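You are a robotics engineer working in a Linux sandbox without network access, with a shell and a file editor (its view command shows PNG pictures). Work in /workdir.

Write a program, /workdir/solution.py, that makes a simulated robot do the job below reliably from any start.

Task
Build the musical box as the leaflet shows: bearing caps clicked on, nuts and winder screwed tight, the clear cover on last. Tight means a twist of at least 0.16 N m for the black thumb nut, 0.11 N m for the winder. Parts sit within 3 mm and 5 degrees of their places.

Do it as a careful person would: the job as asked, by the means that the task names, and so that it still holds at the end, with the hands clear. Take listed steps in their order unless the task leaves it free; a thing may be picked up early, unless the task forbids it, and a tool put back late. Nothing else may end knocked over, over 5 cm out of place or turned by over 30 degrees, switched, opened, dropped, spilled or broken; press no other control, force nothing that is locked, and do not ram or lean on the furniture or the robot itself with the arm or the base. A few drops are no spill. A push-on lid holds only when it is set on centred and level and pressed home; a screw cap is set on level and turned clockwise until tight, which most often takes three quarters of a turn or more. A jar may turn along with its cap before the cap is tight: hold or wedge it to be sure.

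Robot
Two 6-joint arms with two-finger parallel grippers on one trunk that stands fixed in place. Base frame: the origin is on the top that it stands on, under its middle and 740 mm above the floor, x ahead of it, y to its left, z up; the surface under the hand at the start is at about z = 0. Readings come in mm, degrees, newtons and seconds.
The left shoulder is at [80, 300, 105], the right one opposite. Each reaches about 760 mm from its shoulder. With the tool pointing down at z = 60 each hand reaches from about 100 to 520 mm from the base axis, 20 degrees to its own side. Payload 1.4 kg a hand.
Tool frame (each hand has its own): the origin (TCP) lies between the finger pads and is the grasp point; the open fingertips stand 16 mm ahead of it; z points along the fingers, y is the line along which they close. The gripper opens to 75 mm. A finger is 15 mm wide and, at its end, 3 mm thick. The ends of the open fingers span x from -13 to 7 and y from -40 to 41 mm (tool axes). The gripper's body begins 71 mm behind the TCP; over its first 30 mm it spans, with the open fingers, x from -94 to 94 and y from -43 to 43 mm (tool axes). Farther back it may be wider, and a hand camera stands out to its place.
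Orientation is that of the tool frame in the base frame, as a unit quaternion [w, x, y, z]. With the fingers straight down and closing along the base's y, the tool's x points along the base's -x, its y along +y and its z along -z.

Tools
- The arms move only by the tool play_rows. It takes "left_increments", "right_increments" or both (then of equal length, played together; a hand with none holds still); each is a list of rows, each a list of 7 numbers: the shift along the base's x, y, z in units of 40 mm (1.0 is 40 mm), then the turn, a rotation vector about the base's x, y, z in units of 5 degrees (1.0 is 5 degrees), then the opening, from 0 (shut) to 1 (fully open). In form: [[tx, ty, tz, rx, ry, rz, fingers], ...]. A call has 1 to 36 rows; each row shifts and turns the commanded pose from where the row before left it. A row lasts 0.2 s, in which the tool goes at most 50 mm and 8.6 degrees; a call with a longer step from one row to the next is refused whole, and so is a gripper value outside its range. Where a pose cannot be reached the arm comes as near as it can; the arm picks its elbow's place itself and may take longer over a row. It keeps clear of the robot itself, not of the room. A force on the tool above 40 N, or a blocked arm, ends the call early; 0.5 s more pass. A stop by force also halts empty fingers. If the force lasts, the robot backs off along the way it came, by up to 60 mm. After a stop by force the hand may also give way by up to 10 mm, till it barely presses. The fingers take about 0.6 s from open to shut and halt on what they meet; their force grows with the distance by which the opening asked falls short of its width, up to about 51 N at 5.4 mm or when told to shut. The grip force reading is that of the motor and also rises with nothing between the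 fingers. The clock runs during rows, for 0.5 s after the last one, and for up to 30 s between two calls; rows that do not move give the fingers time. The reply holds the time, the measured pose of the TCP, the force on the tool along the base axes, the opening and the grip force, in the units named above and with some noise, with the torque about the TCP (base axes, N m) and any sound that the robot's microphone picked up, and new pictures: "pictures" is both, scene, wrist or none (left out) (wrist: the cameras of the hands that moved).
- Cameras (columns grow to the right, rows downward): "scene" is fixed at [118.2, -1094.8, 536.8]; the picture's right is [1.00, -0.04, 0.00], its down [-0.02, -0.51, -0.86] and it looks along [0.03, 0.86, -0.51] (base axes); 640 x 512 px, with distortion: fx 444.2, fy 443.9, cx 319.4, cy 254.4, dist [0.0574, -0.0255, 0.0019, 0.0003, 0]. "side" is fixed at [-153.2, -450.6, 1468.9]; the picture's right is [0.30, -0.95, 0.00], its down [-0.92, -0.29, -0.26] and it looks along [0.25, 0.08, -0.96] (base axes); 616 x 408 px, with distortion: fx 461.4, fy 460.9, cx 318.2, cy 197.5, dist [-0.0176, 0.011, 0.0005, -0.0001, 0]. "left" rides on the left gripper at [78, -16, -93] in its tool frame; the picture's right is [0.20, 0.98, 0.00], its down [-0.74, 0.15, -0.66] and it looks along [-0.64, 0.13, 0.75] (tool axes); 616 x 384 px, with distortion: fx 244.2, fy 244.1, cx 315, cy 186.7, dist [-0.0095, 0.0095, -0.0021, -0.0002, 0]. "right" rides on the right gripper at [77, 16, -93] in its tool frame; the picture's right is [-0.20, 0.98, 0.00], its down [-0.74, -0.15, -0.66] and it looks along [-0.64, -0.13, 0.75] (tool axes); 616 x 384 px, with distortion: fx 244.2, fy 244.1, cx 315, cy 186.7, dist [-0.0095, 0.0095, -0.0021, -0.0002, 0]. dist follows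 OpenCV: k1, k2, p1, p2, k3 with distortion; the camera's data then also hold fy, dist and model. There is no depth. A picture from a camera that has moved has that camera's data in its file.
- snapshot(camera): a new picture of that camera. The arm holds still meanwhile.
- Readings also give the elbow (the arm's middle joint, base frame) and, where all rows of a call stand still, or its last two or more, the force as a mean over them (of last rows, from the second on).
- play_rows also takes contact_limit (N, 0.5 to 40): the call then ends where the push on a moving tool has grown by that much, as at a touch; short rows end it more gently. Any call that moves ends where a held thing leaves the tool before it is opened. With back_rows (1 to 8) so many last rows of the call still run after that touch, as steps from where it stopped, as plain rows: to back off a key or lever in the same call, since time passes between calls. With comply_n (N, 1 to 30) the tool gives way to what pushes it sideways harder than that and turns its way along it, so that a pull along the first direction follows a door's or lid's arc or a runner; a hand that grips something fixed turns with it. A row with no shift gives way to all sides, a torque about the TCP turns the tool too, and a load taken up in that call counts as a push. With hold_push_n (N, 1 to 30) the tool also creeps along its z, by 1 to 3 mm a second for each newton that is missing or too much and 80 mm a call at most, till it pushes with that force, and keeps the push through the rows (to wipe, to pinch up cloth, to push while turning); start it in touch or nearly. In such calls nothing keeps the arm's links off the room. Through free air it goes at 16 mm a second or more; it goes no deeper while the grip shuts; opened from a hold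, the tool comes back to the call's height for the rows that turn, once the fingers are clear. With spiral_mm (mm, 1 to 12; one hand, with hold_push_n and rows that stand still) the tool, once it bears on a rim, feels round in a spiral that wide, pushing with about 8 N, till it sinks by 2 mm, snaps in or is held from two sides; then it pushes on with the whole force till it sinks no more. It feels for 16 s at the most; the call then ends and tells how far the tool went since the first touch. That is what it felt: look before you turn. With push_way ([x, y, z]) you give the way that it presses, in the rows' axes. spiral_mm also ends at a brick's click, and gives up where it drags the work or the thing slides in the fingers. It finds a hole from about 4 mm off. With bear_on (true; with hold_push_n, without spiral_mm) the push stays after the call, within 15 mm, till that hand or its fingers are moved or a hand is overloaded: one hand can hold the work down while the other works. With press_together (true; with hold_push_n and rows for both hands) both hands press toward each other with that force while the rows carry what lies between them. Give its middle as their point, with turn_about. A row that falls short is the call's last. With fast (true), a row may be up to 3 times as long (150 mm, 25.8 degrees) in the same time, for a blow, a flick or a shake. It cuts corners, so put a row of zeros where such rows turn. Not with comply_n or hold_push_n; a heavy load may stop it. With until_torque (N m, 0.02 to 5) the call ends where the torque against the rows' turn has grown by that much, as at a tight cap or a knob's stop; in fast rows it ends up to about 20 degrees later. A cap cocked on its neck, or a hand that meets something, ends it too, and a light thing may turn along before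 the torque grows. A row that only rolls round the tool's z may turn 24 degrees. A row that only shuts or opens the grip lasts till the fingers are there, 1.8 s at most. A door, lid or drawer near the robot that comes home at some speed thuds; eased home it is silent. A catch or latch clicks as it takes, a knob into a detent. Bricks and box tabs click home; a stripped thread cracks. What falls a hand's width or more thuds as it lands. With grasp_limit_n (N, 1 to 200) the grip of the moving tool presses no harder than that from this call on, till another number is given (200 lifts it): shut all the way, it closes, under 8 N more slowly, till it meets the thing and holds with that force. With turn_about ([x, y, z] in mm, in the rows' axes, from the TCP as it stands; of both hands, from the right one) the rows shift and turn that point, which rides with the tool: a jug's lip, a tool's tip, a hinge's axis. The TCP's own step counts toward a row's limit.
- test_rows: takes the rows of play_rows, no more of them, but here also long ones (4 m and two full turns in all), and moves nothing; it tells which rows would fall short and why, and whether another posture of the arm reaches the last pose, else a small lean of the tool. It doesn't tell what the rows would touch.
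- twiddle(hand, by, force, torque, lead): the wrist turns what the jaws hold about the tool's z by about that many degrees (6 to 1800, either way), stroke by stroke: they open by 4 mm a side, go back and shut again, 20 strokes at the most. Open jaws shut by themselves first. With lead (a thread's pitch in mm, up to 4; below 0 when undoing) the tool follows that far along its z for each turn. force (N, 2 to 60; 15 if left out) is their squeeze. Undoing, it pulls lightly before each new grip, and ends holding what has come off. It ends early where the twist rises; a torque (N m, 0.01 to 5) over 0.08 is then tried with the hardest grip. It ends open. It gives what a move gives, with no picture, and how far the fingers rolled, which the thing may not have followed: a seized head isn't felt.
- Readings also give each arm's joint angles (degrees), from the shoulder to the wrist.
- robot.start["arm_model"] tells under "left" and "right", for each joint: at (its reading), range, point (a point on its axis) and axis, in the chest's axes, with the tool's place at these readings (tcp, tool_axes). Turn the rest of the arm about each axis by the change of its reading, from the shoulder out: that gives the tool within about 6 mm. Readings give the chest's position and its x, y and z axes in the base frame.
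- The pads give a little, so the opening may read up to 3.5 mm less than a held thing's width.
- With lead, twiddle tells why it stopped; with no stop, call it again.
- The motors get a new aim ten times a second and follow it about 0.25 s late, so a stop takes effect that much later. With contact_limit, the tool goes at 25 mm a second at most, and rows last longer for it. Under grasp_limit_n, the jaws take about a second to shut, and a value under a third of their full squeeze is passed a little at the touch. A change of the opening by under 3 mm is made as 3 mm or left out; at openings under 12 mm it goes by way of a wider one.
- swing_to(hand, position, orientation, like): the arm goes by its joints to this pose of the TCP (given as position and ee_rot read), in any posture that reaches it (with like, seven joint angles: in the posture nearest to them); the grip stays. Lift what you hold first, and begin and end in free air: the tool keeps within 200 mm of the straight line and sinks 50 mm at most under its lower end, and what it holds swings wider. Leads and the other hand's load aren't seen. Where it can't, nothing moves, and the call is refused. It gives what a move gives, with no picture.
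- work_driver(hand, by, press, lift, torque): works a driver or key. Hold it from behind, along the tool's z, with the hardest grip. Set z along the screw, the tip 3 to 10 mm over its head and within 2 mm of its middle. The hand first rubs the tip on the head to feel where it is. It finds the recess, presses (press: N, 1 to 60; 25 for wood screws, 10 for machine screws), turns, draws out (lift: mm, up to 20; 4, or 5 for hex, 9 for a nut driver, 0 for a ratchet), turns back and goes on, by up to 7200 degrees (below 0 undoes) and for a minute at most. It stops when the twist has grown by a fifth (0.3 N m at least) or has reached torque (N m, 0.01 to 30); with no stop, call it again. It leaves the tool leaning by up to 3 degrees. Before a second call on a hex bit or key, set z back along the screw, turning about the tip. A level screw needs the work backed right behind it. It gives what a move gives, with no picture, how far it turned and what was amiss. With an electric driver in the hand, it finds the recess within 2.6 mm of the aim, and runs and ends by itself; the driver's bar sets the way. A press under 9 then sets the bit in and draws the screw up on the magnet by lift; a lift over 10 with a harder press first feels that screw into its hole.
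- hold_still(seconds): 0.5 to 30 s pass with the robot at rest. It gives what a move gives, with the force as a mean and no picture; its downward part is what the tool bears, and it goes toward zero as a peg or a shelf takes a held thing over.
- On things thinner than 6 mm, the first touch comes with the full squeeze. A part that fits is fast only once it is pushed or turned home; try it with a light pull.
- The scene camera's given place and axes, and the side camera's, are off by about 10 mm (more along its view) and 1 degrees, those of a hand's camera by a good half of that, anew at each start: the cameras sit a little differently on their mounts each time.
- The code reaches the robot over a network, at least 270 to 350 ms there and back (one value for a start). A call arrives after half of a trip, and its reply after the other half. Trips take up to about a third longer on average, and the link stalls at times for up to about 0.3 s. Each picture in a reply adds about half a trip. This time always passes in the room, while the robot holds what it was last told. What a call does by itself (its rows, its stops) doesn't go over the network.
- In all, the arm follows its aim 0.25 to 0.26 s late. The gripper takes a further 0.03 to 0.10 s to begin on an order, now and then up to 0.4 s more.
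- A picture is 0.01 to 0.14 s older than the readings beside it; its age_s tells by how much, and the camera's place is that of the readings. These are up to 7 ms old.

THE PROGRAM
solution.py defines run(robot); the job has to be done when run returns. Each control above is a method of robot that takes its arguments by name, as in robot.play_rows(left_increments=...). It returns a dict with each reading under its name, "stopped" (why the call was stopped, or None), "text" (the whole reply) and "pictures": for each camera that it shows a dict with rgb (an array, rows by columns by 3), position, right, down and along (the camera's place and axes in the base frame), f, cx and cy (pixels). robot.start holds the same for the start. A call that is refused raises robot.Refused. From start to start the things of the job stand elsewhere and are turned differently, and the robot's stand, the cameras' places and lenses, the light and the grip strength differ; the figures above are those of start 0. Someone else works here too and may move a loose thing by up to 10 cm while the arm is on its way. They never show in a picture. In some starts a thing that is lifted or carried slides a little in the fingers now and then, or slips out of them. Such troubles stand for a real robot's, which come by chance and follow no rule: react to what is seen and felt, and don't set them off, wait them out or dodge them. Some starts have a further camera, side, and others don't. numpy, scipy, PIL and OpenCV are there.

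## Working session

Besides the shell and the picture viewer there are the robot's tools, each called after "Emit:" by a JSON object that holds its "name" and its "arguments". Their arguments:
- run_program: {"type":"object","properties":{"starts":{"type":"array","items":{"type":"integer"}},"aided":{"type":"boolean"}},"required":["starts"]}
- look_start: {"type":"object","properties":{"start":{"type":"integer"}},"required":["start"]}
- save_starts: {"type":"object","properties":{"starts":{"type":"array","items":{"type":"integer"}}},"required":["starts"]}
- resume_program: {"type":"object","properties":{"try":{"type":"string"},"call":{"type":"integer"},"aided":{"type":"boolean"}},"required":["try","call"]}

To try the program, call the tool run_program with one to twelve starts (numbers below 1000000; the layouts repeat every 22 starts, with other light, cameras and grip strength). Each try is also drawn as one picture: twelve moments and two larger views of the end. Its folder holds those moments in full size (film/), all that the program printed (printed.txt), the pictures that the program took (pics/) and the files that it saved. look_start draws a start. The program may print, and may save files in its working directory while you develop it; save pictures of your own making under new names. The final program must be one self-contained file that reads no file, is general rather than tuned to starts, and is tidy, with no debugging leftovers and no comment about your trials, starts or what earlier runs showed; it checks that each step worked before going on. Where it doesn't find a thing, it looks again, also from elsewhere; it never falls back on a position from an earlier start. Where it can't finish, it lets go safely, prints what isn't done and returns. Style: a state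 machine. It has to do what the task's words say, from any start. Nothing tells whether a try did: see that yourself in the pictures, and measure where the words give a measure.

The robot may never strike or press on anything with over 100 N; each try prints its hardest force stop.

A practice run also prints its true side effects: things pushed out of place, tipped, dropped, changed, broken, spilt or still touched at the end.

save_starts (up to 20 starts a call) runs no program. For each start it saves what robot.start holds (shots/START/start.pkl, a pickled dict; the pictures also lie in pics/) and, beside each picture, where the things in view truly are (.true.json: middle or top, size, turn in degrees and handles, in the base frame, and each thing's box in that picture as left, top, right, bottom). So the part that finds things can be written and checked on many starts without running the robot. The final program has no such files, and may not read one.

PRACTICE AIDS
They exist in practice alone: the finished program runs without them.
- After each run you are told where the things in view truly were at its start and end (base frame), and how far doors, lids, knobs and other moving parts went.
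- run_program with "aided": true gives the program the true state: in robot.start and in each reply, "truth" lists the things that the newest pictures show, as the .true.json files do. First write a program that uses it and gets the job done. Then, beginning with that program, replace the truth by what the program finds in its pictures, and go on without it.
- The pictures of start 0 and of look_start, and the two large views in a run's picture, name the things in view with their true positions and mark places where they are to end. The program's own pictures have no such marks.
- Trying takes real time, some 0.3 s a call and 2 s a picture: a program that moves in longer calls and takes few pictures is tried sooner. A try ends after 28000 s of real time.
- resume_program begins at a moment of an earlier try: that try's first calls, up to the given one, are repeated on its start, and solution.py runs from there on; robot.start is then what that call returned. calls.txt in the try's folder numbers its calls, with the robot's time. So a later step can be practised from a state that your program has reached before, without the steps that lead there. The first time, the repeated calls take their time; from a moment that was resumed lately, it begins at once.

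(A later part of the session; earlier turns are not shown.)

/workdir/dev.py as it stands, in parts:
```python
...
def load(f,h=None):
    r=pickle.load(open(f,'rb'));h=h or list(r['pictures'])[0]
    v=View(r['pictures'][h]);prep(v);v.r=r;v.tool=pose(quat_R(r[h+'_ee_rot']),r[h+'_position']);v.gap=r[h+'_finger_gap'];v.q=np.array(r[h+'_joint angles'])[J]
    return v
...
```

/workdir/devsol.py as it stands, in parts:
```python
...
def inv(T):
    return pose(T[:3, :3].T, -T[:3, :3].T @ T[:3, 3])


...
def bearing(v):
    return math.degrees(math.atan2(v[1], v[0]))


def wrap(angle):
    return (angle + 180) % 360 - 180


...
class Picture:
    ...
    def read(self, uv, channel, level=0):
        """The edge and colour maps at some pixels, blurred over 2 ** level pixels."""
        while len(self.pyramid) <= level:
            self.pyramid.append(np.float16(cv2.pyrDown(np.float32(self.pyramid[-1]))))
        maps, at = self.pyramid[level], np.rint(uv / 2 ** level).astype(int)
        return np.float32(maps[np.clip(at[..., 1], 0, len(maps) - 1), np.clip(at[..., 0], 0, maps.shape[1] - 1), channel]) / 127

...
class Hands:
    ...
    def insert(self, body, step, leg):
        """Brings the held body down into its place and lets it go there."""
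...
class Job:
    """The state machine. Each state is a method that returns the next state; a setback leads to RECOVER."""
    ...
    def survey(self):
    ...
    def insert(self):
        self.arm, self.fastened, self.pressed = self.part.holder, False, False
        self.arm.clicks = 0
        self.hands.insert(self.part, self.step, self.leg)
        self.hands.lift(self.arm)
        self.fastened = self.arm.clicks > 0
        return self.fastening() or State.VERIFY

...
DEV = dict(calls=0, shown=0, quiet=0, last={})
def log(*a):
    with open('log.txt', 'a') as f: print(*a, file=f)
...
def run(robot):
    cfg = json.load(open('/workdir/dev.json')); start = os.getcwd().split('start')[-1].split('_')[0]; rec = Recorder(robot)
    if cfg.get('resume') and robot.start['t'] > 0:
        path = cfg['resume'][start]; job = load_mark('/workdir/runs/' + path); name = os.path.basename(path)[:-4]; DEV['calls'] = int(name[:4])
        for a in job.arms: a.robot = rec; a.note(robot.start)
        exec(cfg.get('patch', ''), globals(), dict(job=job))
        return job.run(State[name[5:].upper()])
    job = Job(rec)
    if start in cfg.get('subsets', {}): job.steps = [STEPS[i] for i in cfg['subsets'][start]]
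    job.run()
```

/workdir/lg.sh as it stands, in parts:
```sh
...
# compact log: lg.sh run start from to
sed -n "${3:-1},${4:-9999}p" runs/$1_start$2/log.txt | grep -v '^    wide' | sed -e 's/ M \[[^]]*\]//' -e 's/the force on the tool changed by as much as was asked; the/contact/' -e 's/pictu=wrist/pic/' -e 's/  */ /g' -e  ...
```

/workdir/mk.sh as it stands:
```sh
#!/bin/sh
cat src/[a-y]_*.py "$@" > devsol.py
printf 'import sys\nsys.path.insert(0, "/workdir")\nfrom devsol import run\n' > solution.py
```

```bash
cd /workdir; cat hz.py | tail -32; cat > resurvey.py <<'E'
# replays the survey of recorded runs and compares with the truth
import sys,os,pickle,glob,time,numpy as np
os.chdir('/workdir');sys.path.insert(0,'/workdir');os.environ['MODS']='abc'
exec(open('hz.py').read());_tp,_tb=true_parts,true_base
from devsol import *
DEV['mock']=1
class Replay:
    Refused=RuntimeError
    def __init__(m,d,s):
        m.start=pickle.load(open(f'{d}/rec/start.pkl' if os.path.exists(f'{d}/rec/start.pkl') else f'/workdir/shots/{s}/start.pkl','rb'));m.f=sorted(glob.glob(d+'/rec/0*.pkl'))
    def test_rows(m,**k): return dict(text='')
    def play_rows(m,**k):
        r=pickle.load(open(m.f.pop(0),'rb'))[2]
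        for p in r['pictures'].values(): p['rgb']=cv2.imdecode(p['rgb'],1)
        return r
if __name__=='__main__':
  for d in sys.argv[1:]:
    os.chdir('/workdir');d=os.path.abspath(d);s=int(d.split('start')[-1]);tp=_tp(s%22);tb=_tb(s%22);os.makedirs('/tmp/rs%d'%s,exist_ok=True);os.chdir('/tmp/rs%d'%s);os.system('rm -f log.txt')
    t=time.process_time();job=Job(Replay(d,s));job.survey();B=job.belief;o=[]
    for b in job.parts+[job.comb_rest,job.cylinder_rest]:
        if b.T is None: o.append(b.name+':MISSING');continue
        T=tb@inv(B.base.T)@b.T;c=[U for n,U in tp if n==b.name]
        if not c: continue
        U=min(c,key=lambda U:np.linalg.norm(T[:2,3]-U[:2,3]));a=wrap(bearing(T[:,0])-bearing(U[:,0]))
        if b.name in('nut','wheel','barrel'):a=0
        if b.name in('bar','brake','cover'):a=wrap(2*a)/2
        e=np.linalg.norm(T[:2,3]-U[:2,3]);o.append(b.name+':%.0f,%.0f(%.2f)'%(e,a,DEV['merits'][id(b)])+('!!!' if e>10 or abs(a)>10 else ''))
    print(s,'cpu %.0f'%(time.process_time()-t),' '.join(o),flush=True)
E
sed -i "s|    job = Job(rec)|    os.makedirs('rec', exist_ok=True); pickle.dump(robot.start, open('rec/start.pkl', 'wb')); job = Job(rec)|" devhook.py; ./mk.sh devhook.py
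(python resurvey.py runs/015_start{0,1,2} > /tmp/m1.txt 2>&1 &  python resurvey.py runs/015_start{5,8,19} > /tmp/m2.txt 2>&1; wait); cat /tmp/m1.txt /tmp/m2.txt
```

```text
exec(open('dv.py').read())
from truth import things
NAMES={'pinned cylinder':'cylinder','steel comb':'comb','copper clamp bar':'bar','spring barrel':'barrel','governor wheel':'wheel','air brake':'brake','clear cover':'cover','bearing cap':'cap','black thumb nut':'nut','winder':'winder'}
BY={0:-160,5:-160,7:-160,8:-160,19:-160,2:40,11:40,20:40,10:90,21:90,14:-60}
SURV=[0,1,2,3,4,5,9,10,13,14,20,21]
def true_pose(t):
    k=NAMES[t['name']];x,y,z=t['centre'];yaw=t['yaw'];f=t['foot_top_z'][0]
    if k=='cap': return flat(x,y,0,yaw+90)@CAP_LYING
    if k=='winder': return flat(x,y,0,yaw)@WINDER_LYING
    if k=="cylinder": return flat(x,y,z,yaw+180)@turn(1,-1.7 if z<16 else 0)
    if k in('comb','bar','cover'): return flat(x,y,f,yaw+90)
    return flat(x,y,0,yaw)
def true_base(s): s%=22;return flat(225 if s in(13,21) else 275,BY.get(s,140),0,0)
def true_parts(s):
    out=[]
    for t in things(s):
        if t['name'] in NAMES:
            k=NAMES[t['name']];T=true_pose(t)
            if not any(a==k and np.linalg.norm(b[:3,3]-T[:3,3])<14 for a,b in out): out.append((k,T))
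    return out
def start_of(s):
    d=f'runs/008_start{s}/'
    return rd(f'shots/{s}/start.pkl'),[rd(f) for f in sorted(glob.glob(d+'right_survey*.pkl'))]
0 cpu 65 cylinder:2,-0(0.38) cap:2,-3(0.42) cap:1,-0(0.34) comb:0,0(0.71) bar:1,0(0.60) nut:0,0(0.56) nut:2,0(0.51) barrel:2,0(0.59) winder:1,-2(0.52) brake:1,1(0.35) wheel:0,0(0.57) cover:0,0(0.43)
1 cpu 56 cylinder:1,-0(0.51) cap:1,0(0.35) cap:2,0(0.28) comb:1,1(0.70) bar:1,0(0.69) nut:2,0(0.59) nut:2,0(0.59) barrel:2,0(0.69) winder:2,1(0.55) brake:2,0(0.43) wheel:2,0(0.67) cover:2,0(0.34)
2 cpu 55 cylinder:1,-1(0.47) cap:2,-1(0.40) cap:3,1(0.32) comb:1,1(0.68) bar:1,0(0.65) nut:2,0(0.66) nut:1,0(0.63) barrel:2,0(0.57) winder:2,0(0.52) brake:2,1(0.44) wheel:2,0(0.64) cover:1,-1(0.32)
5 cpu 61 cylinder:2,1(0.51) cap:2,-0(0.42) cap:1,1(0.32) comb:1,0(0.74) bar:0,0(0.64) nut:1,0(0.71) nut:1,0(0.70) barrel:1,0(0.63) winder:1,1(0.57) brake:0,1(0.43) wheel:2,0(0.66) cover:1,0(0.33)
8 cpu 62 cylinder:1,-0(0.62) cap:1,1(0.37) cap:2,0(0.34) comb:1,0(0.70) bar:0,-0(0.62) nut:1,0(0.67) nut:1,0(0.60) barrel:1,0(0.50) winder:1,-1(0.60) brake:2,2(0.34) wheel:1,0(0.57) cover:2,0(0.36)
19 cpu 59 cylinder:4,-2(0.42) cap:2,0(0.42) cap:2,-0(0.30) comb:1,0(0.74) bar:2,0(0.60) nut:1,0(0.69) nut:2,0(0.62) barrel:2,0(0.58) winder:1,-0(0.54) brake:2,-0(0.43) wheel:2,0(0.70) cover:1,-0(0.40)
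```

```bash
cd /workdir; free -m; df -h /workdir | tail -1; du -sh runs; cat dev.json
```

```text
               total        used        free      shared  buff/cache   available
Mem:            3984         362        3495          13         357        3621
Swap:              0           0           0
/dev/vda        252G  3.1G   79G   4% /
1.3G	runs
{}
```

Emit:
{"name": "run_program", "arguments": {"starts": [22,23,24,25,26,27,28,29,30,31]}}

```text
start 22: the program ran to its end; ended at 861 s after 365 calls; force stops 0; side effects: none; picture: runs/017_start22/film.png
truly, at the start (base frame, mm): pinned cylinder middle [12.0, -473.0, 15.0], turned -144.0 degrees; steel comb middle [375.0, -400.0, 17.0], turned -90.0 degrees; copper clamp bar middle [436.0, -400.0, 16.0], turned -90.0 degrees; spring barrel middle [143.0, -504.0, 11.0], turned 92.0 degrees; governor wheel middle [359.0, -519.0, 9.0], turned 63.0 degrees; air brake middle [383.0, -308.0, 12.0], turned -179.0 degrees; clear cover middle [442.0, -123.0, 50.0], turned -89.0 degrees; bearing cap middle [300.0, -350.0, 5.0], turned -164.0 degrees; bearing cap middle [303.0, -402.0, 5.0], turned 122.0 degrees; black thumb nut middle [74.0, -601.0, 7.0], turned 31.0 degrees; black thumb nut middle [477.0, -471.0, 7.0], turned 171.0 degrees; winder middle [391.0, -599.0, 6.0], turned -48.0 degrees; front strip middle [403.0, 310.0, 12.0], turned -90.0 degrees; fall board middle [447.0, 310.0, 15.0], turned -90.0 degrees; black piano key middle [358.0, 285.0, 15.0], turned -180.0 degrees; black piano key middle [316.0, 285.0, 15.0], turned -180.0 degrees
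truly, at the end (base frame, mm): pinned cylinder middle [297.0, -163.0, 58.0], turned -90.0 degrees; steel comb middle [375.0, -400.0, 17.0], turned -90.0 degrees; copper clamp bar middle [436.0, -400.0, 16.0], turned -90.0 degrees; spring barrel middle [143.0, -504.0, 11.0], turned 92.0 degrees; governor wheel middle [359.0, -519.0, 9.0], turned 63.0 degrees; air brake middle [383.0, -308.0, 12.0], turned -179.0 degrees; clear cover middle [442.0, -123.0, 50.0], turned -89.0 degrees; bearing cap middle [335.0, -372.0, 16.0], turned -129.0 degrees; bearing cap middle [297.0, -99.0, 64.0], turned 90.0 degrees; black thumb nut middle [74.0, -601.0, 7.0], turned 31.0 degrees; black thumb nut middle [477.0, -471.0, 7.0], turned 171.0 degrees; winder middle [391.0, -599.0, 6.0], turned -48.0 degrees; cylinder rest middle [220.0, -400.0, 7.0], turned -90.0 degrees; black piano key middle [190.0, 285.0, 15.0], turned -180.0 degrees; black piano key middle [232.0, 285.0, 15.0], turned -180.0 degrees; black piano key middle [274.0, 285.0, 15.0], turned -180.0 degrees
setback at call 56 set_down cap it slipped out of the fingers
setback at call 156 locate cap it is not to be found
setback at call 174 locate cap it is not to be found
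setback at call 200 locate cap it is not to be found
setback at call 218 locate cap it is not to be found
setback at call 241 locate cap it is not to be found
setback at call 259 locate cap it is not to be found
setback at call 281 locate cap it is not to be found
setback at call 299 locate cap it is not to be found
setback at call 324 locate cap it is not to be found
setback at call 342 locate cap it is not to be found
setback at call 364 locate cap it is not to be found
Not done: cap, comb, bar, nut, nut, barrel, winder, brake, wheel, cover. Stopped at the cap: it is not to be found.

start 23: the program ran to its end; ended at 873 s after 386 calls; force stops 0; side effects: none; picture: runs/017_start23/film.png
truly, at the start (base frame, mm): pinned cylinder middle [106.0, -73.0, 20.0], turned -73.0 degrees; steel comb middle [293.0, -117.0, 17.0], turned -95.0 degrees; copper clamp bar middle [353.0, -122.0, 16.0], turned -95.0 degrees; spring barrel middle [132.0, -248.0, 11.0], turned -88.0 degrees; governor wheel middle [429.0, -227.0, 9.0], turned -57.0 degrees; air brake middle [452.0, -37.0, 12.0], turned 20.0 degrees; clear cover middle [448.0, 140.0, 50.0], turned -90.0 degrees; bearing cap middle [329.0, -250.0, 5.0], turned 62.0 degrees; bearing cap middle [308.0, -30.0, 5.0], turned -81.0 degrees; black thumb nut middle [307.0, -203.0, 7.0], turned -46.0 degrees; black thumb nut middle [25.0, -142.0, 7.0], turned 6.0 degrees; winder middle [226.0, -223.0, 6.0], turned -151.0 degrees; key block middle [412.0, 438.0, 29.0], turned -90.0 degrees; key block middle [255.0, 438.0, 29.0], turned -90.0 degrees; musical box base middle [275.0, 140.0, 37.0], turned -90.0 degrees; comb rest middle [313.0, -118.0, 7.0], turned -95.0 degrees
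truly, at the end (base frame, mm): pinned cylinder middle [298.0, 137.0, 58.0], turned -90.0 degrees; steel comb middle [253.0, 134.0, 56.0], turned -90.0 degrees; copper clamp bar middle [238.0, 135.0, 61.0], turned -90.0 degrees; spring barrel middle [132.0, -248.0, 11.0], turned -88.0 degrees; governor wheel middle [429.0, -227.0, 9.0], turned -57.0 degrees; air brake middle [452.0, -37.0, 12.0], turned 20.0 degrees; clear cover middle [448.0, 140.0, 50.0], turned -90.0 degrees; bearing cap middle [297.0, 72.0, 64.0], turned -90.0 degrees; bearing cap middle [297.0, 201.0, 64.0], turned 89.0 degrees; black thumb nut middle [307.0, -203.0, 7.0], turned -46.0 degrees; black thumb nut middle [25.0, -142.0, 7.0], turned 6.0 degrees; winder middle [226.0, -223.0, 6.0], turned -151.0 degrees; key block middle [255.0, 438.0, 29.0], turned -90.0 degrees; black piano key middle [190.0, 585.0, 15.0], turned -180.0 degrees; black piano key middle [232.0, 585.0, 15.0], turned -180.0 degrees; black piano key middle [274.0, 585.0, 15.0], turned -180.0 degrees
setback at call 174 plan bar no hand can take it there
setback at call 175 grasp bar it is not where it was
setback at call 202 locate bar it is not to be found
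setback at call 225 locate bar it is not to be found
setback at call 251 locate bar it is not to be found
setback at call 275 locate bar it is not to be found
setback at call 301 locate bar it is not to be found
setback at call 332 locate bar it is not to be found
setback at call 358 locate bar it is not to be found
setback at call 385 locate bar it is not to be found
Not done: bar, nut, nut, barrel, winder, brake, wheel, cover. Stopped at the bar: it is not to be found.

start 24: the program ran to its end; ended at 1394 s after 497 calls; force stops 0; side effects: none; picture: runs/017_start24/film.png
truly, at the start (base frame, mm): pinned cylinder middle [219.0, -239.0, 20.0], turned -80.0 degrees; steel comb middle [298.0, -180.0, 17.0], turned -87.0 degrees; copper clamp bar middle [359.0, -177.0, 16.0], turned -87.0 degrees; spring barrel middle [193.0, -391.0, 11.0], turned 109.0 degrees; governor wheel middle [151.0, -307.0, 9.0], turned 44.0 degrees; air brake middle [432.0, -316.0, 12.0], turned -121.0 degrees; clear cover middle [441.0, 49.0, 50.0], turned -88.0 degrees; bearing cap middle [294.0, -384.0, 5.0], turned -23.0 degrees; bearing cap middle [446.0, -236.0, 5.0], turned -75.0 degrees; black thumb nut middle [329.0, -290.0, 7.0], turned 158.0 degrees; black thumb nut middle [420.0, -181.0, 7.0], turned -65.0 degrees; winder middle [119.0, -125.0, 6.0], turned -134.0 degrees; key block middle [412.0, 338.0, 29.0], turned -90.0 degrees; key block middle [255.0, 338.0, 29.0], turned -90.0 degrees; comb rest middle [318.0, -179.0, 7.0], turned -87.0 degrees; black piano key middle [358.0, 485.0, 15.0], turned -180.0 degrees
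truly, at the end (base frame, mm): pinned cylinder middle [297.0, 36.0, 58.0], turned -90.0 degrees; steel comb middle [253.0, 36.0, 56.0], turned -90.0 degrees; copper clamp bar middle [238.0, 36.0, 61.0], turned -90.0 degrees; spring barrel middle [251.0, 131.0, 45.0], turned -113.0 degrees; governor wheel middle [295.0, -52.0, 43.0], turned -88.0 degrees; air brake middle [252.0, -52.0, 49.0], turned -91.0 degrees; clear cover middle [275.0, 40.0, 74.0], turned -90.0 degrees; bearing cap middle [297.0, 102.0, 64.0], turned -90.0 degrees; bearing cap middle [296.0, -27.0, 64.0], turned -91.0 degrees; black thumb nut middle [238.0, 4.0, 69.0], turned -156.0 degrees; black thumb nut middle [238.0, 68.0, 69.0], turned -24.0 degrees; winder middle [251.0, 130.0, 71.0], turned 60.0 degrees; black piano key middle [190.0, 485.0, 15.0], turned -180.0 degrees; black piano key middle [232.0, 485.0, 15.0], turned -180.0 degrees; black piano key middle [274.0, 485.0, 15.0], turned -180.0 degrees; key block middle [255.0, 338.0, 29.0], turned -90.0 degrees
setback at call 47 grasp cap it is not where it was
setback at call 146 insert comb it does not go in
setback at call 154 insert comb it does not go in
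setback at call 189 insert bar it does not go in
setback at call 198 insert bar it does not go in
setback at call 336 insert barrel it slipped out of the fingers
setback at call 444 grasp wheel the arm fell short
The musical box is built.

start 25: the program ran to its end; ended at 957 s after 357 calls; force stops 4, the hardest at 46 N; side effects: mb bar is still touched; picture: runs/017_start25/film.png
truly, at the start (base frame, mm): pinned cylinder middle [113.0, 28.0, 15.0], turned -63.0 degrees; steel comb middle [375.0, -100.0, 17.0], turned -90.0 degrees; copper clamp bar middle [436.0, -100.0, 16.0], turned -90.0 degrees; spring barrel middle [116.0, -174.0, 11.0], turned 179.0 degrees; governor wheel middle [481.0, -119.0, 9.0], turned -49.0 degrees; air brake middle [355.0, -265.0, 12.0], turned -180.0 degrees; clear cover middle [441.0, 156.0, 50.0], turned -91.0 degrees; bearing cap middle [224.0, -206.0, 5.0], turned -132.0 degrees; bearing cap middle [320.0, -117.0, 5.0], turned -43.0 degrees; black thumb nut middle [321.0, -191.0, 7.0], turned 141.0 degrees; black thumb nut middle [300.0, -262.0, 7.0], turned 142.0 degrees; winder middle [437.0, -16.0, 6.0], turned -169.0 degrees; key block middle [412.0, 438.0, 29.0], turned -90.0 degrees; key block middle [255.0, 438.0, 29.0], turned -90.0 degrees; musical box base middle [275.0, 140.0, 37.0], turned -90.0 degrees; comb rest middle [395.0, -100.0, 7.0], turned -90.0 degrees
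truly, at the end (base frame, mm): pinned cylinder middle [298.0, 125.0, 58.0], turned -90.0 degrees; steel comb middle [255.0, 124.0, 56.0], turned -90.0 degrees; copper clamp bar middle [107.0, 90.0, 5.0], turned -10.0 degrees; spring barrel middle [116.0, -174.0, 11.0], turned 179.0 degrees; governor wheel middle [481.0, -119.0, 9.0], turned -49.0 degrees; air brake middle [355.0, -265.0, 12.0], turned -180.0 degrees; clear cover middle [441.0, 156.0, 50.0], turned -91.0 degrees; bearing cap middle [122.0, 395.0, 5.0], turned -127.0 degrees; bearing cap middle [298.0, 62.0, 64.0], turned -91.0 degrees; black thumb nut middle [321.0, -191.0, 7.0], turned 141.0 degrees; black thumb nut middle [300.0, -262.0, 7.0], turned 142.0 degrees; winder middle [437.0, -16.0, 6.0], turned -169.0 degrees; musical box base middle [276.0, 130.0, 37.0], turned -90.0 degrees; cylinder rest middle [220.0, -100.0, 7.0], turned -90.0 degrees; comb rest middle [395.0, -100.0, 7.0], turned -90.0 degrees; key block middle [255.0, 438.0, 29.0], turned -90.0 degrees
setback at call 101 verify cap it is not fast yet
setback at call 220 insert comb it does not go in
setback at call 226 insert comb it does not go in
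setback at call 266 plan bar no hand can take it there
setback at call 292 insert bar it does not go in
setback at call 297 insert bar it does not go in
setback at call 305 insert bar it does not go in
setback at call 312 insert bar it does not go in
setback at call 320 insert bar it does not go in
setback at call 327 insert bar it does not go in
setback at call 332 insert bar it does not go in
setback at call 338 insert bar it does not go in
setback at call 344 plan bar something is in the way of putting it down
setback at call 351 insert bar it does not go in
The left arm could not get clear: something is in the way of putting it down.
Not done: bar, nut, nut, barrel, winder, brake, wheel, cover. Stopped at the bar: it does not go in.

start 26: the program ran to its end; ended at 829 s after 370 calls; force stops 0; side effects: none; picture: runs/017_start26/film.png
truly, at the start (base frame, mm): pinned cylinder middle [268.0, -85.0, 18.0], turned -49.0 degrees; steel comb middle [375.0, -100.0, 17.0], turned -90.0 degrees; copper clamp bar middle [436.0, -100.0, 16.0], turned -90.0 degrees; spring barrel middle [241.0, -248.0, 11.0], turned 40.0 degrees; governor wheel middle [155.0, -106.0, 9.0], turned 22.0 degrees; air brake middle [482.0, -17.0, 12.0], turned 91.0 degrees; clear cover middle [440.0, 137.0, 50.0], turned -92.0 degrees; bearing cap middle [234.0, -314.0, 5.0], turned -26.0 degrees; bearing cap middle [318.0, -259.0, 5.0], turned -56.0 degrees; black thumb nut middle [62.0, -61.0, 7.0], turned 37.0 degrees; black thumb nut middle [488.0, -108.0, 7.0], turned -19.0 degrees; winder middle [404.0, -190.0, 6.0], turned 161.0 degrees; key block middle [412.0, 438.0, 29.0], turned -90.0 degrees; key block middle [255.0, 438.0, 29.0], turned -90.0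 degrees; musical box base middle [275.0, 140.0, 37.0], turned -90.0 degrees; comb rest middle [395.0, -100.0, 7.0], turned -90.0 degrees
truly, at the end (base frame, mm): pinned cylinder middle [298.0, 137.0, 58.0], turned -90.0 degrees; steel comb middle [254.0, 135.0, 56.0], turned -90.0 degrees; copper clamp bar middle [239.0, 136.0, 61.0], turned -90.0 degrees; spring barrel middle [241.0, -248.0, 11.0], turned 40.0 degrees; governor wheel middle [155.0, -106.0, 9.0], turned 22.0 degrees; air brake middle [482.0, -17.0, 12.0], turned 91.0 degrees; clear cover middle [440.0, 137.0, 50.0], turned -92.0 degrees; bearing cap middle [297.0, 202.0, 64.0], turned -91.0 degrees; bearing cap middle [297.0, 73.0, 64.0], turned -91.0 degrees; black thumb nut middle [62.0, -61.0, 7.0], turned 37.0 degrees; black thumb nut middle [488.0, -108.0, 7.0], turned -19.0 degrees; winder middle [404.0, -190.0, 6.0], turned 161.0 degrees; key block middle [255.0, 438.0, 29.0], turned -90.0 degrees; black piano key middle [316.0, 585.0, 15.0], turned -180.0 degrees; black piano key middle [358.0, 585.0, 15.0], turned -180.0 degrees; front strip middle [403.0, 610.0, 12.0], turned -90.0 degrees
setback at call 171 plan bar no hand can take it there
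setback at call 173 grasp bar it is not where it was
setback at call 201 locate bar it is not to be found
setback at call 222 locate bar it is not to be found
setback at call 249 locate bar it is not to be found
setback at call 270 locate bar it is not to be found
setback at call 298 locate bar it is not to be found
setback at call 322 locate bar it is not to be found
setback at call 348 locate bar it is not to be found
setback at call 369 locate bar it is not to be found
Not done: bar, nut, nut, barrel, winder, brake, wheel, cover. Stopped at the bar: it is not to be found.

start 27: the program ran to its end; ended at 705 s after 255 calls; force stops 8, the hardest at 47 N; side effects: none; picture: runs/017_start27/film.png
truly, at the start (base frame, mm): pinned cylinder middle [314.0, -432.0, 15.0], turned 78.0 degrees; steel comb middle [429.0, -350.0, 17.0], turned -100.0 degrees; copper clamp bar middle [489.0, -360.0, 16.0], turned -100.0 degrees; spring barrel middle [165.0, -612.0, 11.0], turned -5.0 degrees; governor wheel middle [235.0, -501.0, 9.0], turned 169.0 degrees; air brake middle [452.0, -470.0, 12.0], turned 126.0 degrees; clear cover middle [448.0, -160.0, 50.0], turned -90.0 degrees; bearing cap middle [428.0, -550.0, 5.0], turned -15.0 degrees; bearing cap middle [152.0, -508.0, 5.0], turned 146.0 degrees; black thumb nut middle [355.0, -600.0, 7.0], turned 82.0 degrees; black thumb nut middle [302.0, -620.0, 7.0], turned 134.0 degrees; winder middle [141.0, -392.0, 6.0], turned 173.0 degrees; front strip middle [403.0, 310.0, 12.0], turned -90.0 degrees; fall board middle [447.0, 310.0, 15.0], turned -90.0 degrees; black piano key middle [358.0, 285.0, 15.0], turned -180.0 degrees; black piano key middle [316.0, 285.0, 15.0], turned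 -180.0 degrees
truly, at the end (base frame, mm): pinned cylinder middle [297.0, -165.0, 58.0], turned -90.0 degrees; steel comb middle [429.0, -350.0, 17.0], turned -100.0 degrees; copper clamp bar middle [489.0, -360.0, 16.0], turned -100.0 degrees; spring barrel middle [165.0, -612.0, 11.0], turned -5.0 degrees; governor wheel middle [235.0, -501.0, 9.0], turned 169.0 degrees; air brake middle [452.0, -470.0, 12.0], turned 126.0 degrees; clear cover middle [448.0, -160.0, 50.0], turned -90.0 degrees; bearing cap middle [297.0, -93.0, 39.0], turned 72.0 degrees; bearing cap middle [116.0, 61.0, 5.0], turned -90.0 degrees; black thumb nut middle [355.0, -600.0, 7.0], turned 82.0 degrees; black thumb nut middle [302.0, -620.0, 7.0], turned 134.0 degrees; winder middle [141.0, -392.0, 6.0], turned 173.0 degrees; cylinder rest middle [220.0, -400.0, 7.0], turned -90.0 degrees; black piano key middle [190.0, 285.0, 15.0], turned -180.0 degrees; black piano key middle [232.0, 285.0, 15.0], turned -180.0 degrees; black piano key middle [274.0, 285.0, 15.0], turned -180.0 degrees
setback at call 55 set_down cap it slipped out of the fingers
setback at call 108 grasp cap the arm fell short
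setback at call 234 grasp cap it is not where it was
setback at call 254 locate cap it is not to be found
Not done: cap, cap, comb, bar, nut, nut, barrel, winder, brake, wheel, cover. Stopped at the cap: it is not to be found.

start 28: the program ran to its end; ended at 860 s after 400 calls; force stops 0; side effects: none; picture: runs/017_start28/film.png
truly, at the start (base frame, mm): pinned cylinder middle [121.0, 40.0, 20.0], turned -119.0 degrees; steel comb middle [308.0, -128.0, 17.0], turned -95.0 degrees; copper clamp bar middle [369.0, -133.0, 16.0], turned -95.0 degrees; spring barrel middle [84.0, -155.0, 11.0], turned -70.0 degrees; governor wheel middle [158.0, -77.0, 9.0], turned -24.0 degrees; air brake middle [215.0, -53.0, 12.0], turned 175.0 degrees; clear cover middle [441.0, 155.0, 50.0], turned -92.0 degrees; bearing cap middle [377.0, -52.0, 5.0], turned -92.0 degrees; bearing cap middle [200.0, -207.0, 5.0], turned 76.0 degrees; black thumb nut middle [402.0, -216.0, 7.0], turned -116.0 degrees; black thumb nut middle [429.0, -81.0, 7.0], turned -122.0 degrees; winder middle [221.0, -295.0, 6.0], turned -56.0 degrees; key block middle [412.0, 438.0, 29.0], turned -90.0 degrees; comb rest middle [328.0, -129.0, 7.0], turned -95.0 degrees; key block middle [255.0, 438.0, 29.0], turned -90.0 degrees; musical box base middle [275.0, 140.0, 37.0], turned -90.0 degrees
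truly, at the end (base frame, mm): pinned cylinder middle [297.0, 137.0, 58.0], turned -90.0 degrees; steel comb middle [254.0, 135.0, 56.0], turned -90.0 degrees; copper clamp bar middle [239.0, 135.0, 61.0], turned -90.0 degrees; spring barrel middle [84.0, -155.0, 11.0], turned -70.0 degrees; governor wheel middle [158.0, -77.0, 9.0], turned -24.0 degrees; air brake middle [215.0, -53.0, 12.0], turned 175.0 degrees; clear cover middle [441.0, 155.0, 50.0], turned -92.0 degrees; bearing cap middle [297.0, 202.0, 64.0], turned 89.0 degrees; bearing cap middle [297.0, 73.0, 64.0], turned -90.0 degrees; black thumb nut middle [402.0, -216.0, 7.0], turned -116.0 degrees; black thumb nut middle [429.0, -81.0, 7.0], turned -122.0 degrees; winder middle [221.0, -295.0, 6.0], turned -56.0 degrees; key block middle [255.0, 438.0, 29.0], turned -90.0 degrees; black piano key middle [190.0, 585.0, 15.0], turned -180.0 degrees; black piano key middle [232.0, 585.0, 15.0], turned -180.0 degrees; black piano key middle [274.0, 585.0, 15.0], turned -180.0 degrees
setback at call 204 plan bar no hand can take it there
setback at call 205 grasp bar it is not where it was
setback at call 229 locate bar it is not to be found
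setback at call 253 locate bar it is not to be found
setback at call 277 locate bar it is not to be found
setback at call 301 locate bar it is not to be found
setback at call 325 locate bar it is not to be found
setback at call 351 locate bar it is not to be found
setback at call 375 locate bar it is not to be found
setback at call 399 locate bar it is not to be found
Not done: bar, nut, nut, barrel, winder, brake, wheel, cover. Stopped at the bar: it is not to be found.

start 29: the program ran to its end; ended at 347 s after 142 calls; force stops 0; side effects: none; picture: runs/017_start29/film.png
truly, at the start (base frame, mm): pinned cylinder middle [244.0, -426.0, 20.0], turned -97.0 degrees; steel comb middle [346.0, -396.0, 17.0], turned -97.0 degrees; copper clamp bar middle [407.0, -403.0, 16.0], turned -97.0 degrees; spring barrel middle [91.0, -555.0, 11.0], turned 107.0 degrees; governor wheel middle [373.0, -511.0, 9.0], turned 114.0 degrees; air brake middle [220.0, -536.0, 12.0], turned -126.0 degrees; clear cover middle [439.0, -201.0, 50.0], turned -90.0 degrees; bearing cap middle [453.0, -464.0, 5.0], turned -1.0 degrees; bearing cap middle [160.0, -247.0, 5.0], turned -116.0 degrees; black thumb nut middle [273.0, -536.0, 7.0], turned 142.0 degrees; black thumb nut middle [313.0, -629.0, 7.0], turned 118.0 degrees; winder middle [352.0, -573.0, 6.0], turned -56.0 degrees; front strip middle [403.0, 310.0, 12.0], turned -90.0 degrees; fall board middle [447.0, 310.0, 15.0], turned -90.0 degrees; black piano key middle [358.0, 285.0, 15.0], turned -180.0 degrees; black piano key middle [316.0, 285.0, 15.0], turned -180.0 degrees
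truly, at the end (base frame, mm): pinned cylinder middle [297.0, -163.0, 58.0], turned -90.0 degrees; steel comb middle [346.0, -396.0, 17.0], turned -97.0 degrees; copper clamp bar middle [407.0, -403.0, 16.0], turned -97.0 degrees; spring barrel middle [91.0, -555.0, 11.0], turned 107.0 degrees; governor wheel middle [373.0, -511.0, 9.0], turned 114.0 degrees; air brake middle [220.0, -536.0, 12.0], turned -126.0 degrees; clear cover middle [439.0, -201.0, 50.0], turned -90.0 degrees; bearing cap middle [167.0, -102.0, 5.0], turned 3.0 degrees; bearing cap middle [160.0, -247.0, 5.0], turned -116.0 degrees; black thumb nut middle [273.0, -536.0, 7.0], turned 142.0 degrees; black thumb nut middle [313.0, -629.0, 7.0], turned 118.0 degrees; winder middle [352.0, -573.0, 6.0], turned -56.0 degrees; cylinder rest middle [243.0, -428.0, 7.0], turned -97.0 degrees; black piano key middle [190.0, 285.0, 15.0], turned -180.0 degrees; black piano key middle [232.0, 285.0, 15.0], turned -180.0 degrees; comb rest middle [366.0, -398.0, 7.0], turned -97.0 degrees
setback at call 39 plan cap no hand can take it there
setback at call 40 plan cap no hand can take it there
setback at call 40 plan cap no hand can take it there
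setback at call 74 set_down cap it slipped out of the fingers
setback at call 80 plan cap no hand can take it there
setback at call 89 grasp cap the fingers met something on their way down
setback at call 100 grasp cap the fingers met something on their way down
setback at call 110 grasp cap the fingers met something on their way down
setback at call 120 grasp cap the fingers met something on their way down
setback at call 130 grasp cap the fingers met something on their way down
setback at call 140 grasp cap the fingers met something on their way down
Not done: cap, cap, comb, bar, nut, nut, barrel, winder, brake, wheel, cover. Stopped at the cap: the fingers met something on their way down.

start 30: the program ran to its end; ended at 1462 s after 541 calls; force stops 0; side effects: none; picture: runs/017_start30/film.png
truly, at the start (base frame, mm): pinned cylinder middle [108.0, -475.0, 15.0], turned 173.0 degrees; steel comb middle [374.0, -404.0, 17.0], turned -90.0 degrees; copper clamp bar middle [435.0, -404.0, 16.0], turned -90.0 degrees; spring barrel middle [112.0, -553.0, 11.0], turned -48.0 degrees; governor wheel middle [295.0, -411.0, 9.0], turned 112.0 degrees; air brake middle [392.0, -613.0, 12.0], turned -142.0 degrees; clear cover middle [440.0, -137.0, 50.0], turned -91.0 degrees; bearing cap middle [262.0, -550.0, 5.0], turned -60.0 degrees; bearing cap middle [482.0, -478.0, 5.0], turned 33.0 degrees; black thumb nut middle [300.0, -349.0, 7.0], turned -74.0 degrees; black thumb nut middle [219.0, -493.0, 7.0], turned 96.0 degrees; winder middle [453.0, -304.0, 6.0], turned -56.0 degrees; front strip middle [403.0, 310.0, 12.0], turned -90.0 degrees; fall board middle [447.0, 310.0, 15.0], turned -90.0 degrees; black piano key middle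 [358.0, 285.0, 15.0], turned -180.0 degrees; black piano key middle [316.0, 285.0, 15.0], turned -180.0 degrees
truly, at the end (base frame, mm): pinned cylinder middle [297.0, -164.0, 58.0], turned -90.0 degrees; steel comb middle [253.0, -166.0, 56.0], turned -90.0 degrees; copper clamp bar middle [238.0, -166.0, 62.0], turned -90.0 degrees; spring barrel middle [251.0, -71.0, 45.0], turned -110.0 degrees; governor wheel middle [295.0, -411.0, 9.0], turned 112.0 degrees; air brake middle [392.0, -613.0, 12.0], turned -142.0 degrees; clear cover middle [440.0, -137.0, 50.0], turned -91.0 degrees; bearing cap middle [296.0, -99.0, 64.0], turned 91.0 degrees; bearing cap middle [297.0, -228.0, 64.0], turned 90.0 degrees; black thumb nut middle [238.0, -133.0, 70.0], turned -80.0 degrees; black thumb nut middle [239.0, -197.0, 72.0], turned -22.0 degrees; winder middle [450.0, -305.0, 6.0], turned -59.0 degrees; cylinder rest middle [220.0, -400.0, 7.0], turned -90.0 degrees; black piano key middle [190.0, 285.0, 15.0], turned -180.0 degrees; black piano key middle [232.0, 285.0, 15.0], turned -180.0 degrees; comb rest middle [394.0, -404.0, 7.0], turned -90.0 degrees
setback at call 51 set_down cap it slipped out of the fingers
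setback at call 118 insert cap it does not go in
setback at call 126 insert cap it does not go in
setback at call 191 insert cap it slipped out of the fingers
setback at call 200 grasp cap it is not where it was
setback at call 213 grasp cap it is not where it was
setback at call 292 grasp comb it slipped out of the fingers
setback at call 332 plan bar no hand can take it there
setback at call 486 hand_over winder the other hand does not see it
setback at call 492 hand_over winder the other hand does not see it
setback at call 498 hand_over winder the other hand does not see it
setback at call 504 hand_over winder the other hand does not see it
setback at call 510 hand_over winder the other hand does not see it
setback at call 516 hand_over winder the other hand does not see it
setback at call 522 hand_over winder the other hand does not see it
setback at call 528 hand_over winder the other hand does not see it
setback at call 534 hand_over winder the other hand does not see it
setback at call 534 hand_over winder the hands can't meet
setback at call 534 hand_over winder the hands can't meet
Not done: winder, brake, wheel, cover. Stopped at the winder: the hands can't meet.

start 31: the program ran to its end; ended at 517 s after 223 calls; force stops 0; side effects: none; picture: runs/017_start31/film.png
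truly, at the start (base frame, mm): pinned cylinder middle [243.0, -31.0, 16.0], turned 3.0 degrees; steel comb middle [364.0, -110.0, 17.0], turned -87.0 degrees; copper clamp bar middle [425.0, -107.0, 16.0], turned -87.0 degrees; spring barrel middle [248.0, -221.0, 11.0], turned 67.0 degrees; governor wheel middle [7.0, -177.0, 9.0], turned 134.0 degrees; air brake middle [324.0, -272.0, 12.0], turned -44.0 degrees; clear cover middle [448.0, 140.0, 50.0], turned -90.0 degrees; bearing cap middle [472.0, -172.0, 5.0], turned -40.0 degrees; bearing cap middle [147.0, 26.0, 5.0], turned -161.0 degrees; black thumb nut middle [385.0, -270.0, 7.0], turned 46.0 degrees; black thumb nut middle [91.0, -6.0, 7.0], turned 103.0 degrees; winder middle [341.0, -215.0, 6.0], turned 121.0 degrees; key block middle [412.0, 438.0, 29.0], turned -90.0 degrees; key block middle [255.0, 438.0, 29.0], turned -90.0 degrees; comb rest middle [384.0, -109.0, 7.0], turned -87.0 degrees; musical box base middle [275.0, 140.0, 37.0], turned -90.0 degrees
truly, at the end (base frame, mm): pinned cylinder middle [297.0, 136.0, 58.0], turned -90.0 degrees; steel comb middle [311.0, -81.0, 3.0], turned -106.0 degrees; copper clamp bar middle [430.0, -108.0, 16.0], turned -87.0 degrees; spring barrel middle [248.0, -221.0, 11.0], turned 67.0 degrees; governor wheel middle [7.0, -177.0, 9.0], turned 134.0 degrees; air brake middle [324.0, -272.0, 12.0], turned -44.0 degrees; clear cover middle [448.0, 140.0, 50.0], turned -90.0 degrees; bearing cap middle [297.0, 72.0, 64.0], turned -90.0 degrees; bearing cap middle [297.0, 201.0, 64.0], turned 89.0 degrees; black thumb nut middle [385.0, -270.0, 7.0], turned 46.0 degrees; black thumb nut middle [91.0, -6.0, 7.0], turned 103.0 degrees; winder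 middle [341.0, -215.0, 6.0], turned 121.0 degrees; key block middle [255.0, 438.0, 29.0], turned -90.0 degrees; black piano key middle [190.0, 585.0, 15.0], turned -180.0 degrees; black piano key middle [232.0, 585.0, 15.0], turned -180.0 degrees; black piano key middle [274.0, 585.0, 15.0], turned -180.0 degrees
setback at call 100 grasp cap it is not where it was
setback at call 161 set_down comb it slipped out of the fingers
setback at call 168 grasp comb the fingers did not close on it
setback at call 174 grasp comb the fingers did not close on it
setback at call 183 grasp comb the fingers did not close on it
setback at call 191 grasp comb the fingers did not close on it
setback at call 197 grasp comb there is no room for the fingers
setback at call 197 plan comb no hand can take it there
setback at call 203 grasp comb the fingers did not close on it
setback at call 205 plan comb no hand can take it there
setback at call 213 grasp comb the fingers did not close on it
setback at call 220 grasp comb the fingers did not close on it
Not done: comb, bar, nut, nut, barrel, winder, brake, wheel, cover. Stopped at the comb: the fingers did not close on it.
```

```bash
cd /workdir; cat > at.sh <<'E'
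#!/bin/sh
# at.sh run start fromcall tocall : compact log between two calls
awk -v a=$3 -v b=$4 '/^#[0-9]+ /{n=substr($1,2)+0} n>=a && n<=b' runs/$1_start$2/log.txt | grep -v '^    wide\|^== \(LOCATE\|RECOVER\)\|find took' | sed -e 's/ M \[[^]]*\]//' -e 's/the force on the tool changed by as much as was asked; the */contact/' -e 's/pictu=wrist/pic/' -e 's/  */ /g' -e 's/\[ /[/g' -e 's/ \]/]/g' -e 's/, cpu [0-9]*, rss [0-9]*//' -e 's/stops so far.*//' | cut -c1-${W:-210}
E
chmod +x at.sh; grep -h "slipped" -B3 runs/017_start*/log.txt | grep '^#\|SETB' | cut -c1-420
```

```text
#56 t162 r n23 [-155.5  157.1  -16.7  -84.7    6.7   90.3] pictu=wrist -> p [297.4, -296.8, 144.3] F [-0.4, 0.6, -0.5] M [0.0, -0.02, 0.01] gap 0.0 27.9 STOP row 6 (right hand): the held thing left the tool; the commanded pose is now the heard: thud
!! SETBACK it slipped out of the fingers @ play < follow < move < travel < set_down < set_down
#336 t1022 r n21 [144.1 123.3  64.  -14.3  -8.7 163.5]  -> p [232.6, -366.9, 79.1] F [-1.2, 0.7, -0.6] M [0.0, 0.0, -0.03] gap 18.3 0.0 STOP row 7 (right hand): the held thing left the tool; the commanded pose is now the 
!! SETBACK it slipped out of the fingers @ play < follow < move < travel < insert < insert
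#55 t177 r n4 [  0.8   1.3 -19.9   0.9   0.4  -0.4]  -> p [120.2, 58.2, 31.3] F [0.9, 2.1, 3.2] M [-0.02, -0.03, 0.02] gap 0.0 27.4 STOP row 4 (right hand): the held thing left the tool; the commanded pose is now the 
!! SETBACK it slipped out of the fingers @ play < probe < glide < set_down < set_down
#74 t214 r n21 [ -21.6  107.    -0.9   74.5  -18.6 -107. ] pictu=wrist -> p [130.4, -85.2, 47.7] F [-0.1, 0.7, 0.4] M [-0.02, 0.02, -0.02] gap 0.0 31.9 STOP row 21 (right hand): the held thing left the tool; the commanded pose is now th 
!! SETBACK it slipped out of the fingers @ play < follow < move < travel < set_down < set_down
#51 t170 r n34 [-120.7  426.1   -7.2  -42.9  -28.6  225. ] pictu=wrist -> p [140.8, -120.3, 91.8] F [0.4, -0.6, -0.5] M [-0.01, -0.01, -0.04] gap 0.0 27.0 STOP row 31 (right hand): the held thing left the tool; the commanded pose is now th 
!! SETBACK it slipped out of the fingers @ play < follow < move < travel < set_down < set_down
#191 t481 r n19 [  65.8  -28.8   99.4    8.3    7.1 -124. ]  -> p [180.2, -73.4, 170.6] F [0.0, -0.9, -1.4] M [-0.01, 0.01, -0.02] gap 0.0 28.2 STOP row 4 (right hand): the held thing left the tool; the commanded pose is now the 
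!! SETBACK it slipped out of the fingers @ play < follow < move < travel < insert < insert
#290 t687 r n4 [ -0.3   0.1 -12.9  -0.1  -0.3   0.1] conta=5.0 -> p [375.6, -404.3, 31.8] F [0.3, -0.2, -0.3] M [0.0, -0.02, -0.02] gap 67.9 0.0  
#291 t688 r n1 [0. 0. 0. 0. 0. 0.]  -> p [375.4, -404.2, 31.7] F [0.1, -0.3, 1.3] M [0.1, 0.06, 0.0] gap 53.6 50.3  
#292 t690 r n3 [ 0.1  0.1 30.   0.   0.   0. ] pictu=wrist -> p [375.0, -404.2, 60.8] F [-0.7, -0.2, -0.7] M [0.01, -0.07, 0.0] gap 1.4 0.0 STOP row 3 (right hand): the held thing left the tool; the commanded pose is now the 
!! SETBACK it slipped out of the fingers @ play < probe < glide < lift < take < grasp
#161 t377 r n10 [-205.4   55.4  -17.5   -0.8   -2.5  -63.1] pictu=wrist -> p [268.3, -85.4, 69.9] F [1.2, 0.2, -0.1] M [0.01, 0.01, 0.02] gap 0.0 42.2 STOP row 5 (right hand): the held thing left the tool; the commanded pose is now the 
!! SETBACK it slipped out of the fingers @ play < follow < move < travel < set_down < set_down
```

```bash
cd /workdir; ls; wc -l src/*.py; cat dev.json; ls runs | tail -30
```

```text
__pycache__
at.sh
ba2.py
ba_base.py
cal.py
cal2.py
cal3.py
dbg.py
dev.json
dev.py
devhook.py
devsol.py
dump.py
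dv.py
ed.py
exp1.py
exp2.py
exp3.py
exp4.py
exp5.py
exp6.py
fing.py
fing2.py
fing3.py
fm.py
hz.py
lg.sh
m2.py
mk.sh
mock.py
mont.py
old
p1.py
p2.py
parts.py
pics
resurvey.py
runs
rv.py
shots
solution.py
src
start0
sv.py
t1.py
t10.py
t11.py
t12.py
t13.py
t14.py
t15.py
t16.py
t17.py
t18.py
t19.py
t2.py
t20.py
t21.py
t22.py
t23.py
t24.py
t3.py
t4.py
t5.py
t6.py
t7.py
t8b.py
t9.py
tp2.py
tplan.py
truth.py
v
   153 src/a_geom.py
    90 src/b_shape.py
   192 src/c_models.py
   234 src/d_vision.py
   214 src/e_belief.py
   132 src/f_arm.py
   384 src/g_plan.py
   216 src/h_find.py
    87 src/i_eyes.py
   266 src/j_hands.py
   243 src/k_job.py
  2211 total
{}
010_start19
010_start5
010_start7
010_start8
011_start0
011_start19
011_start5
011_start7
011_start8
012_start0
012_start5
013_start19
014_start19
015_start0
015_start1
015_start19
015_start2
015_start5
015_start8
016_start1
017_start22
017_start23
017_start24
017_start25
017_start26
017_start27
017_start28
017_start29
017_start30
017_start31
```

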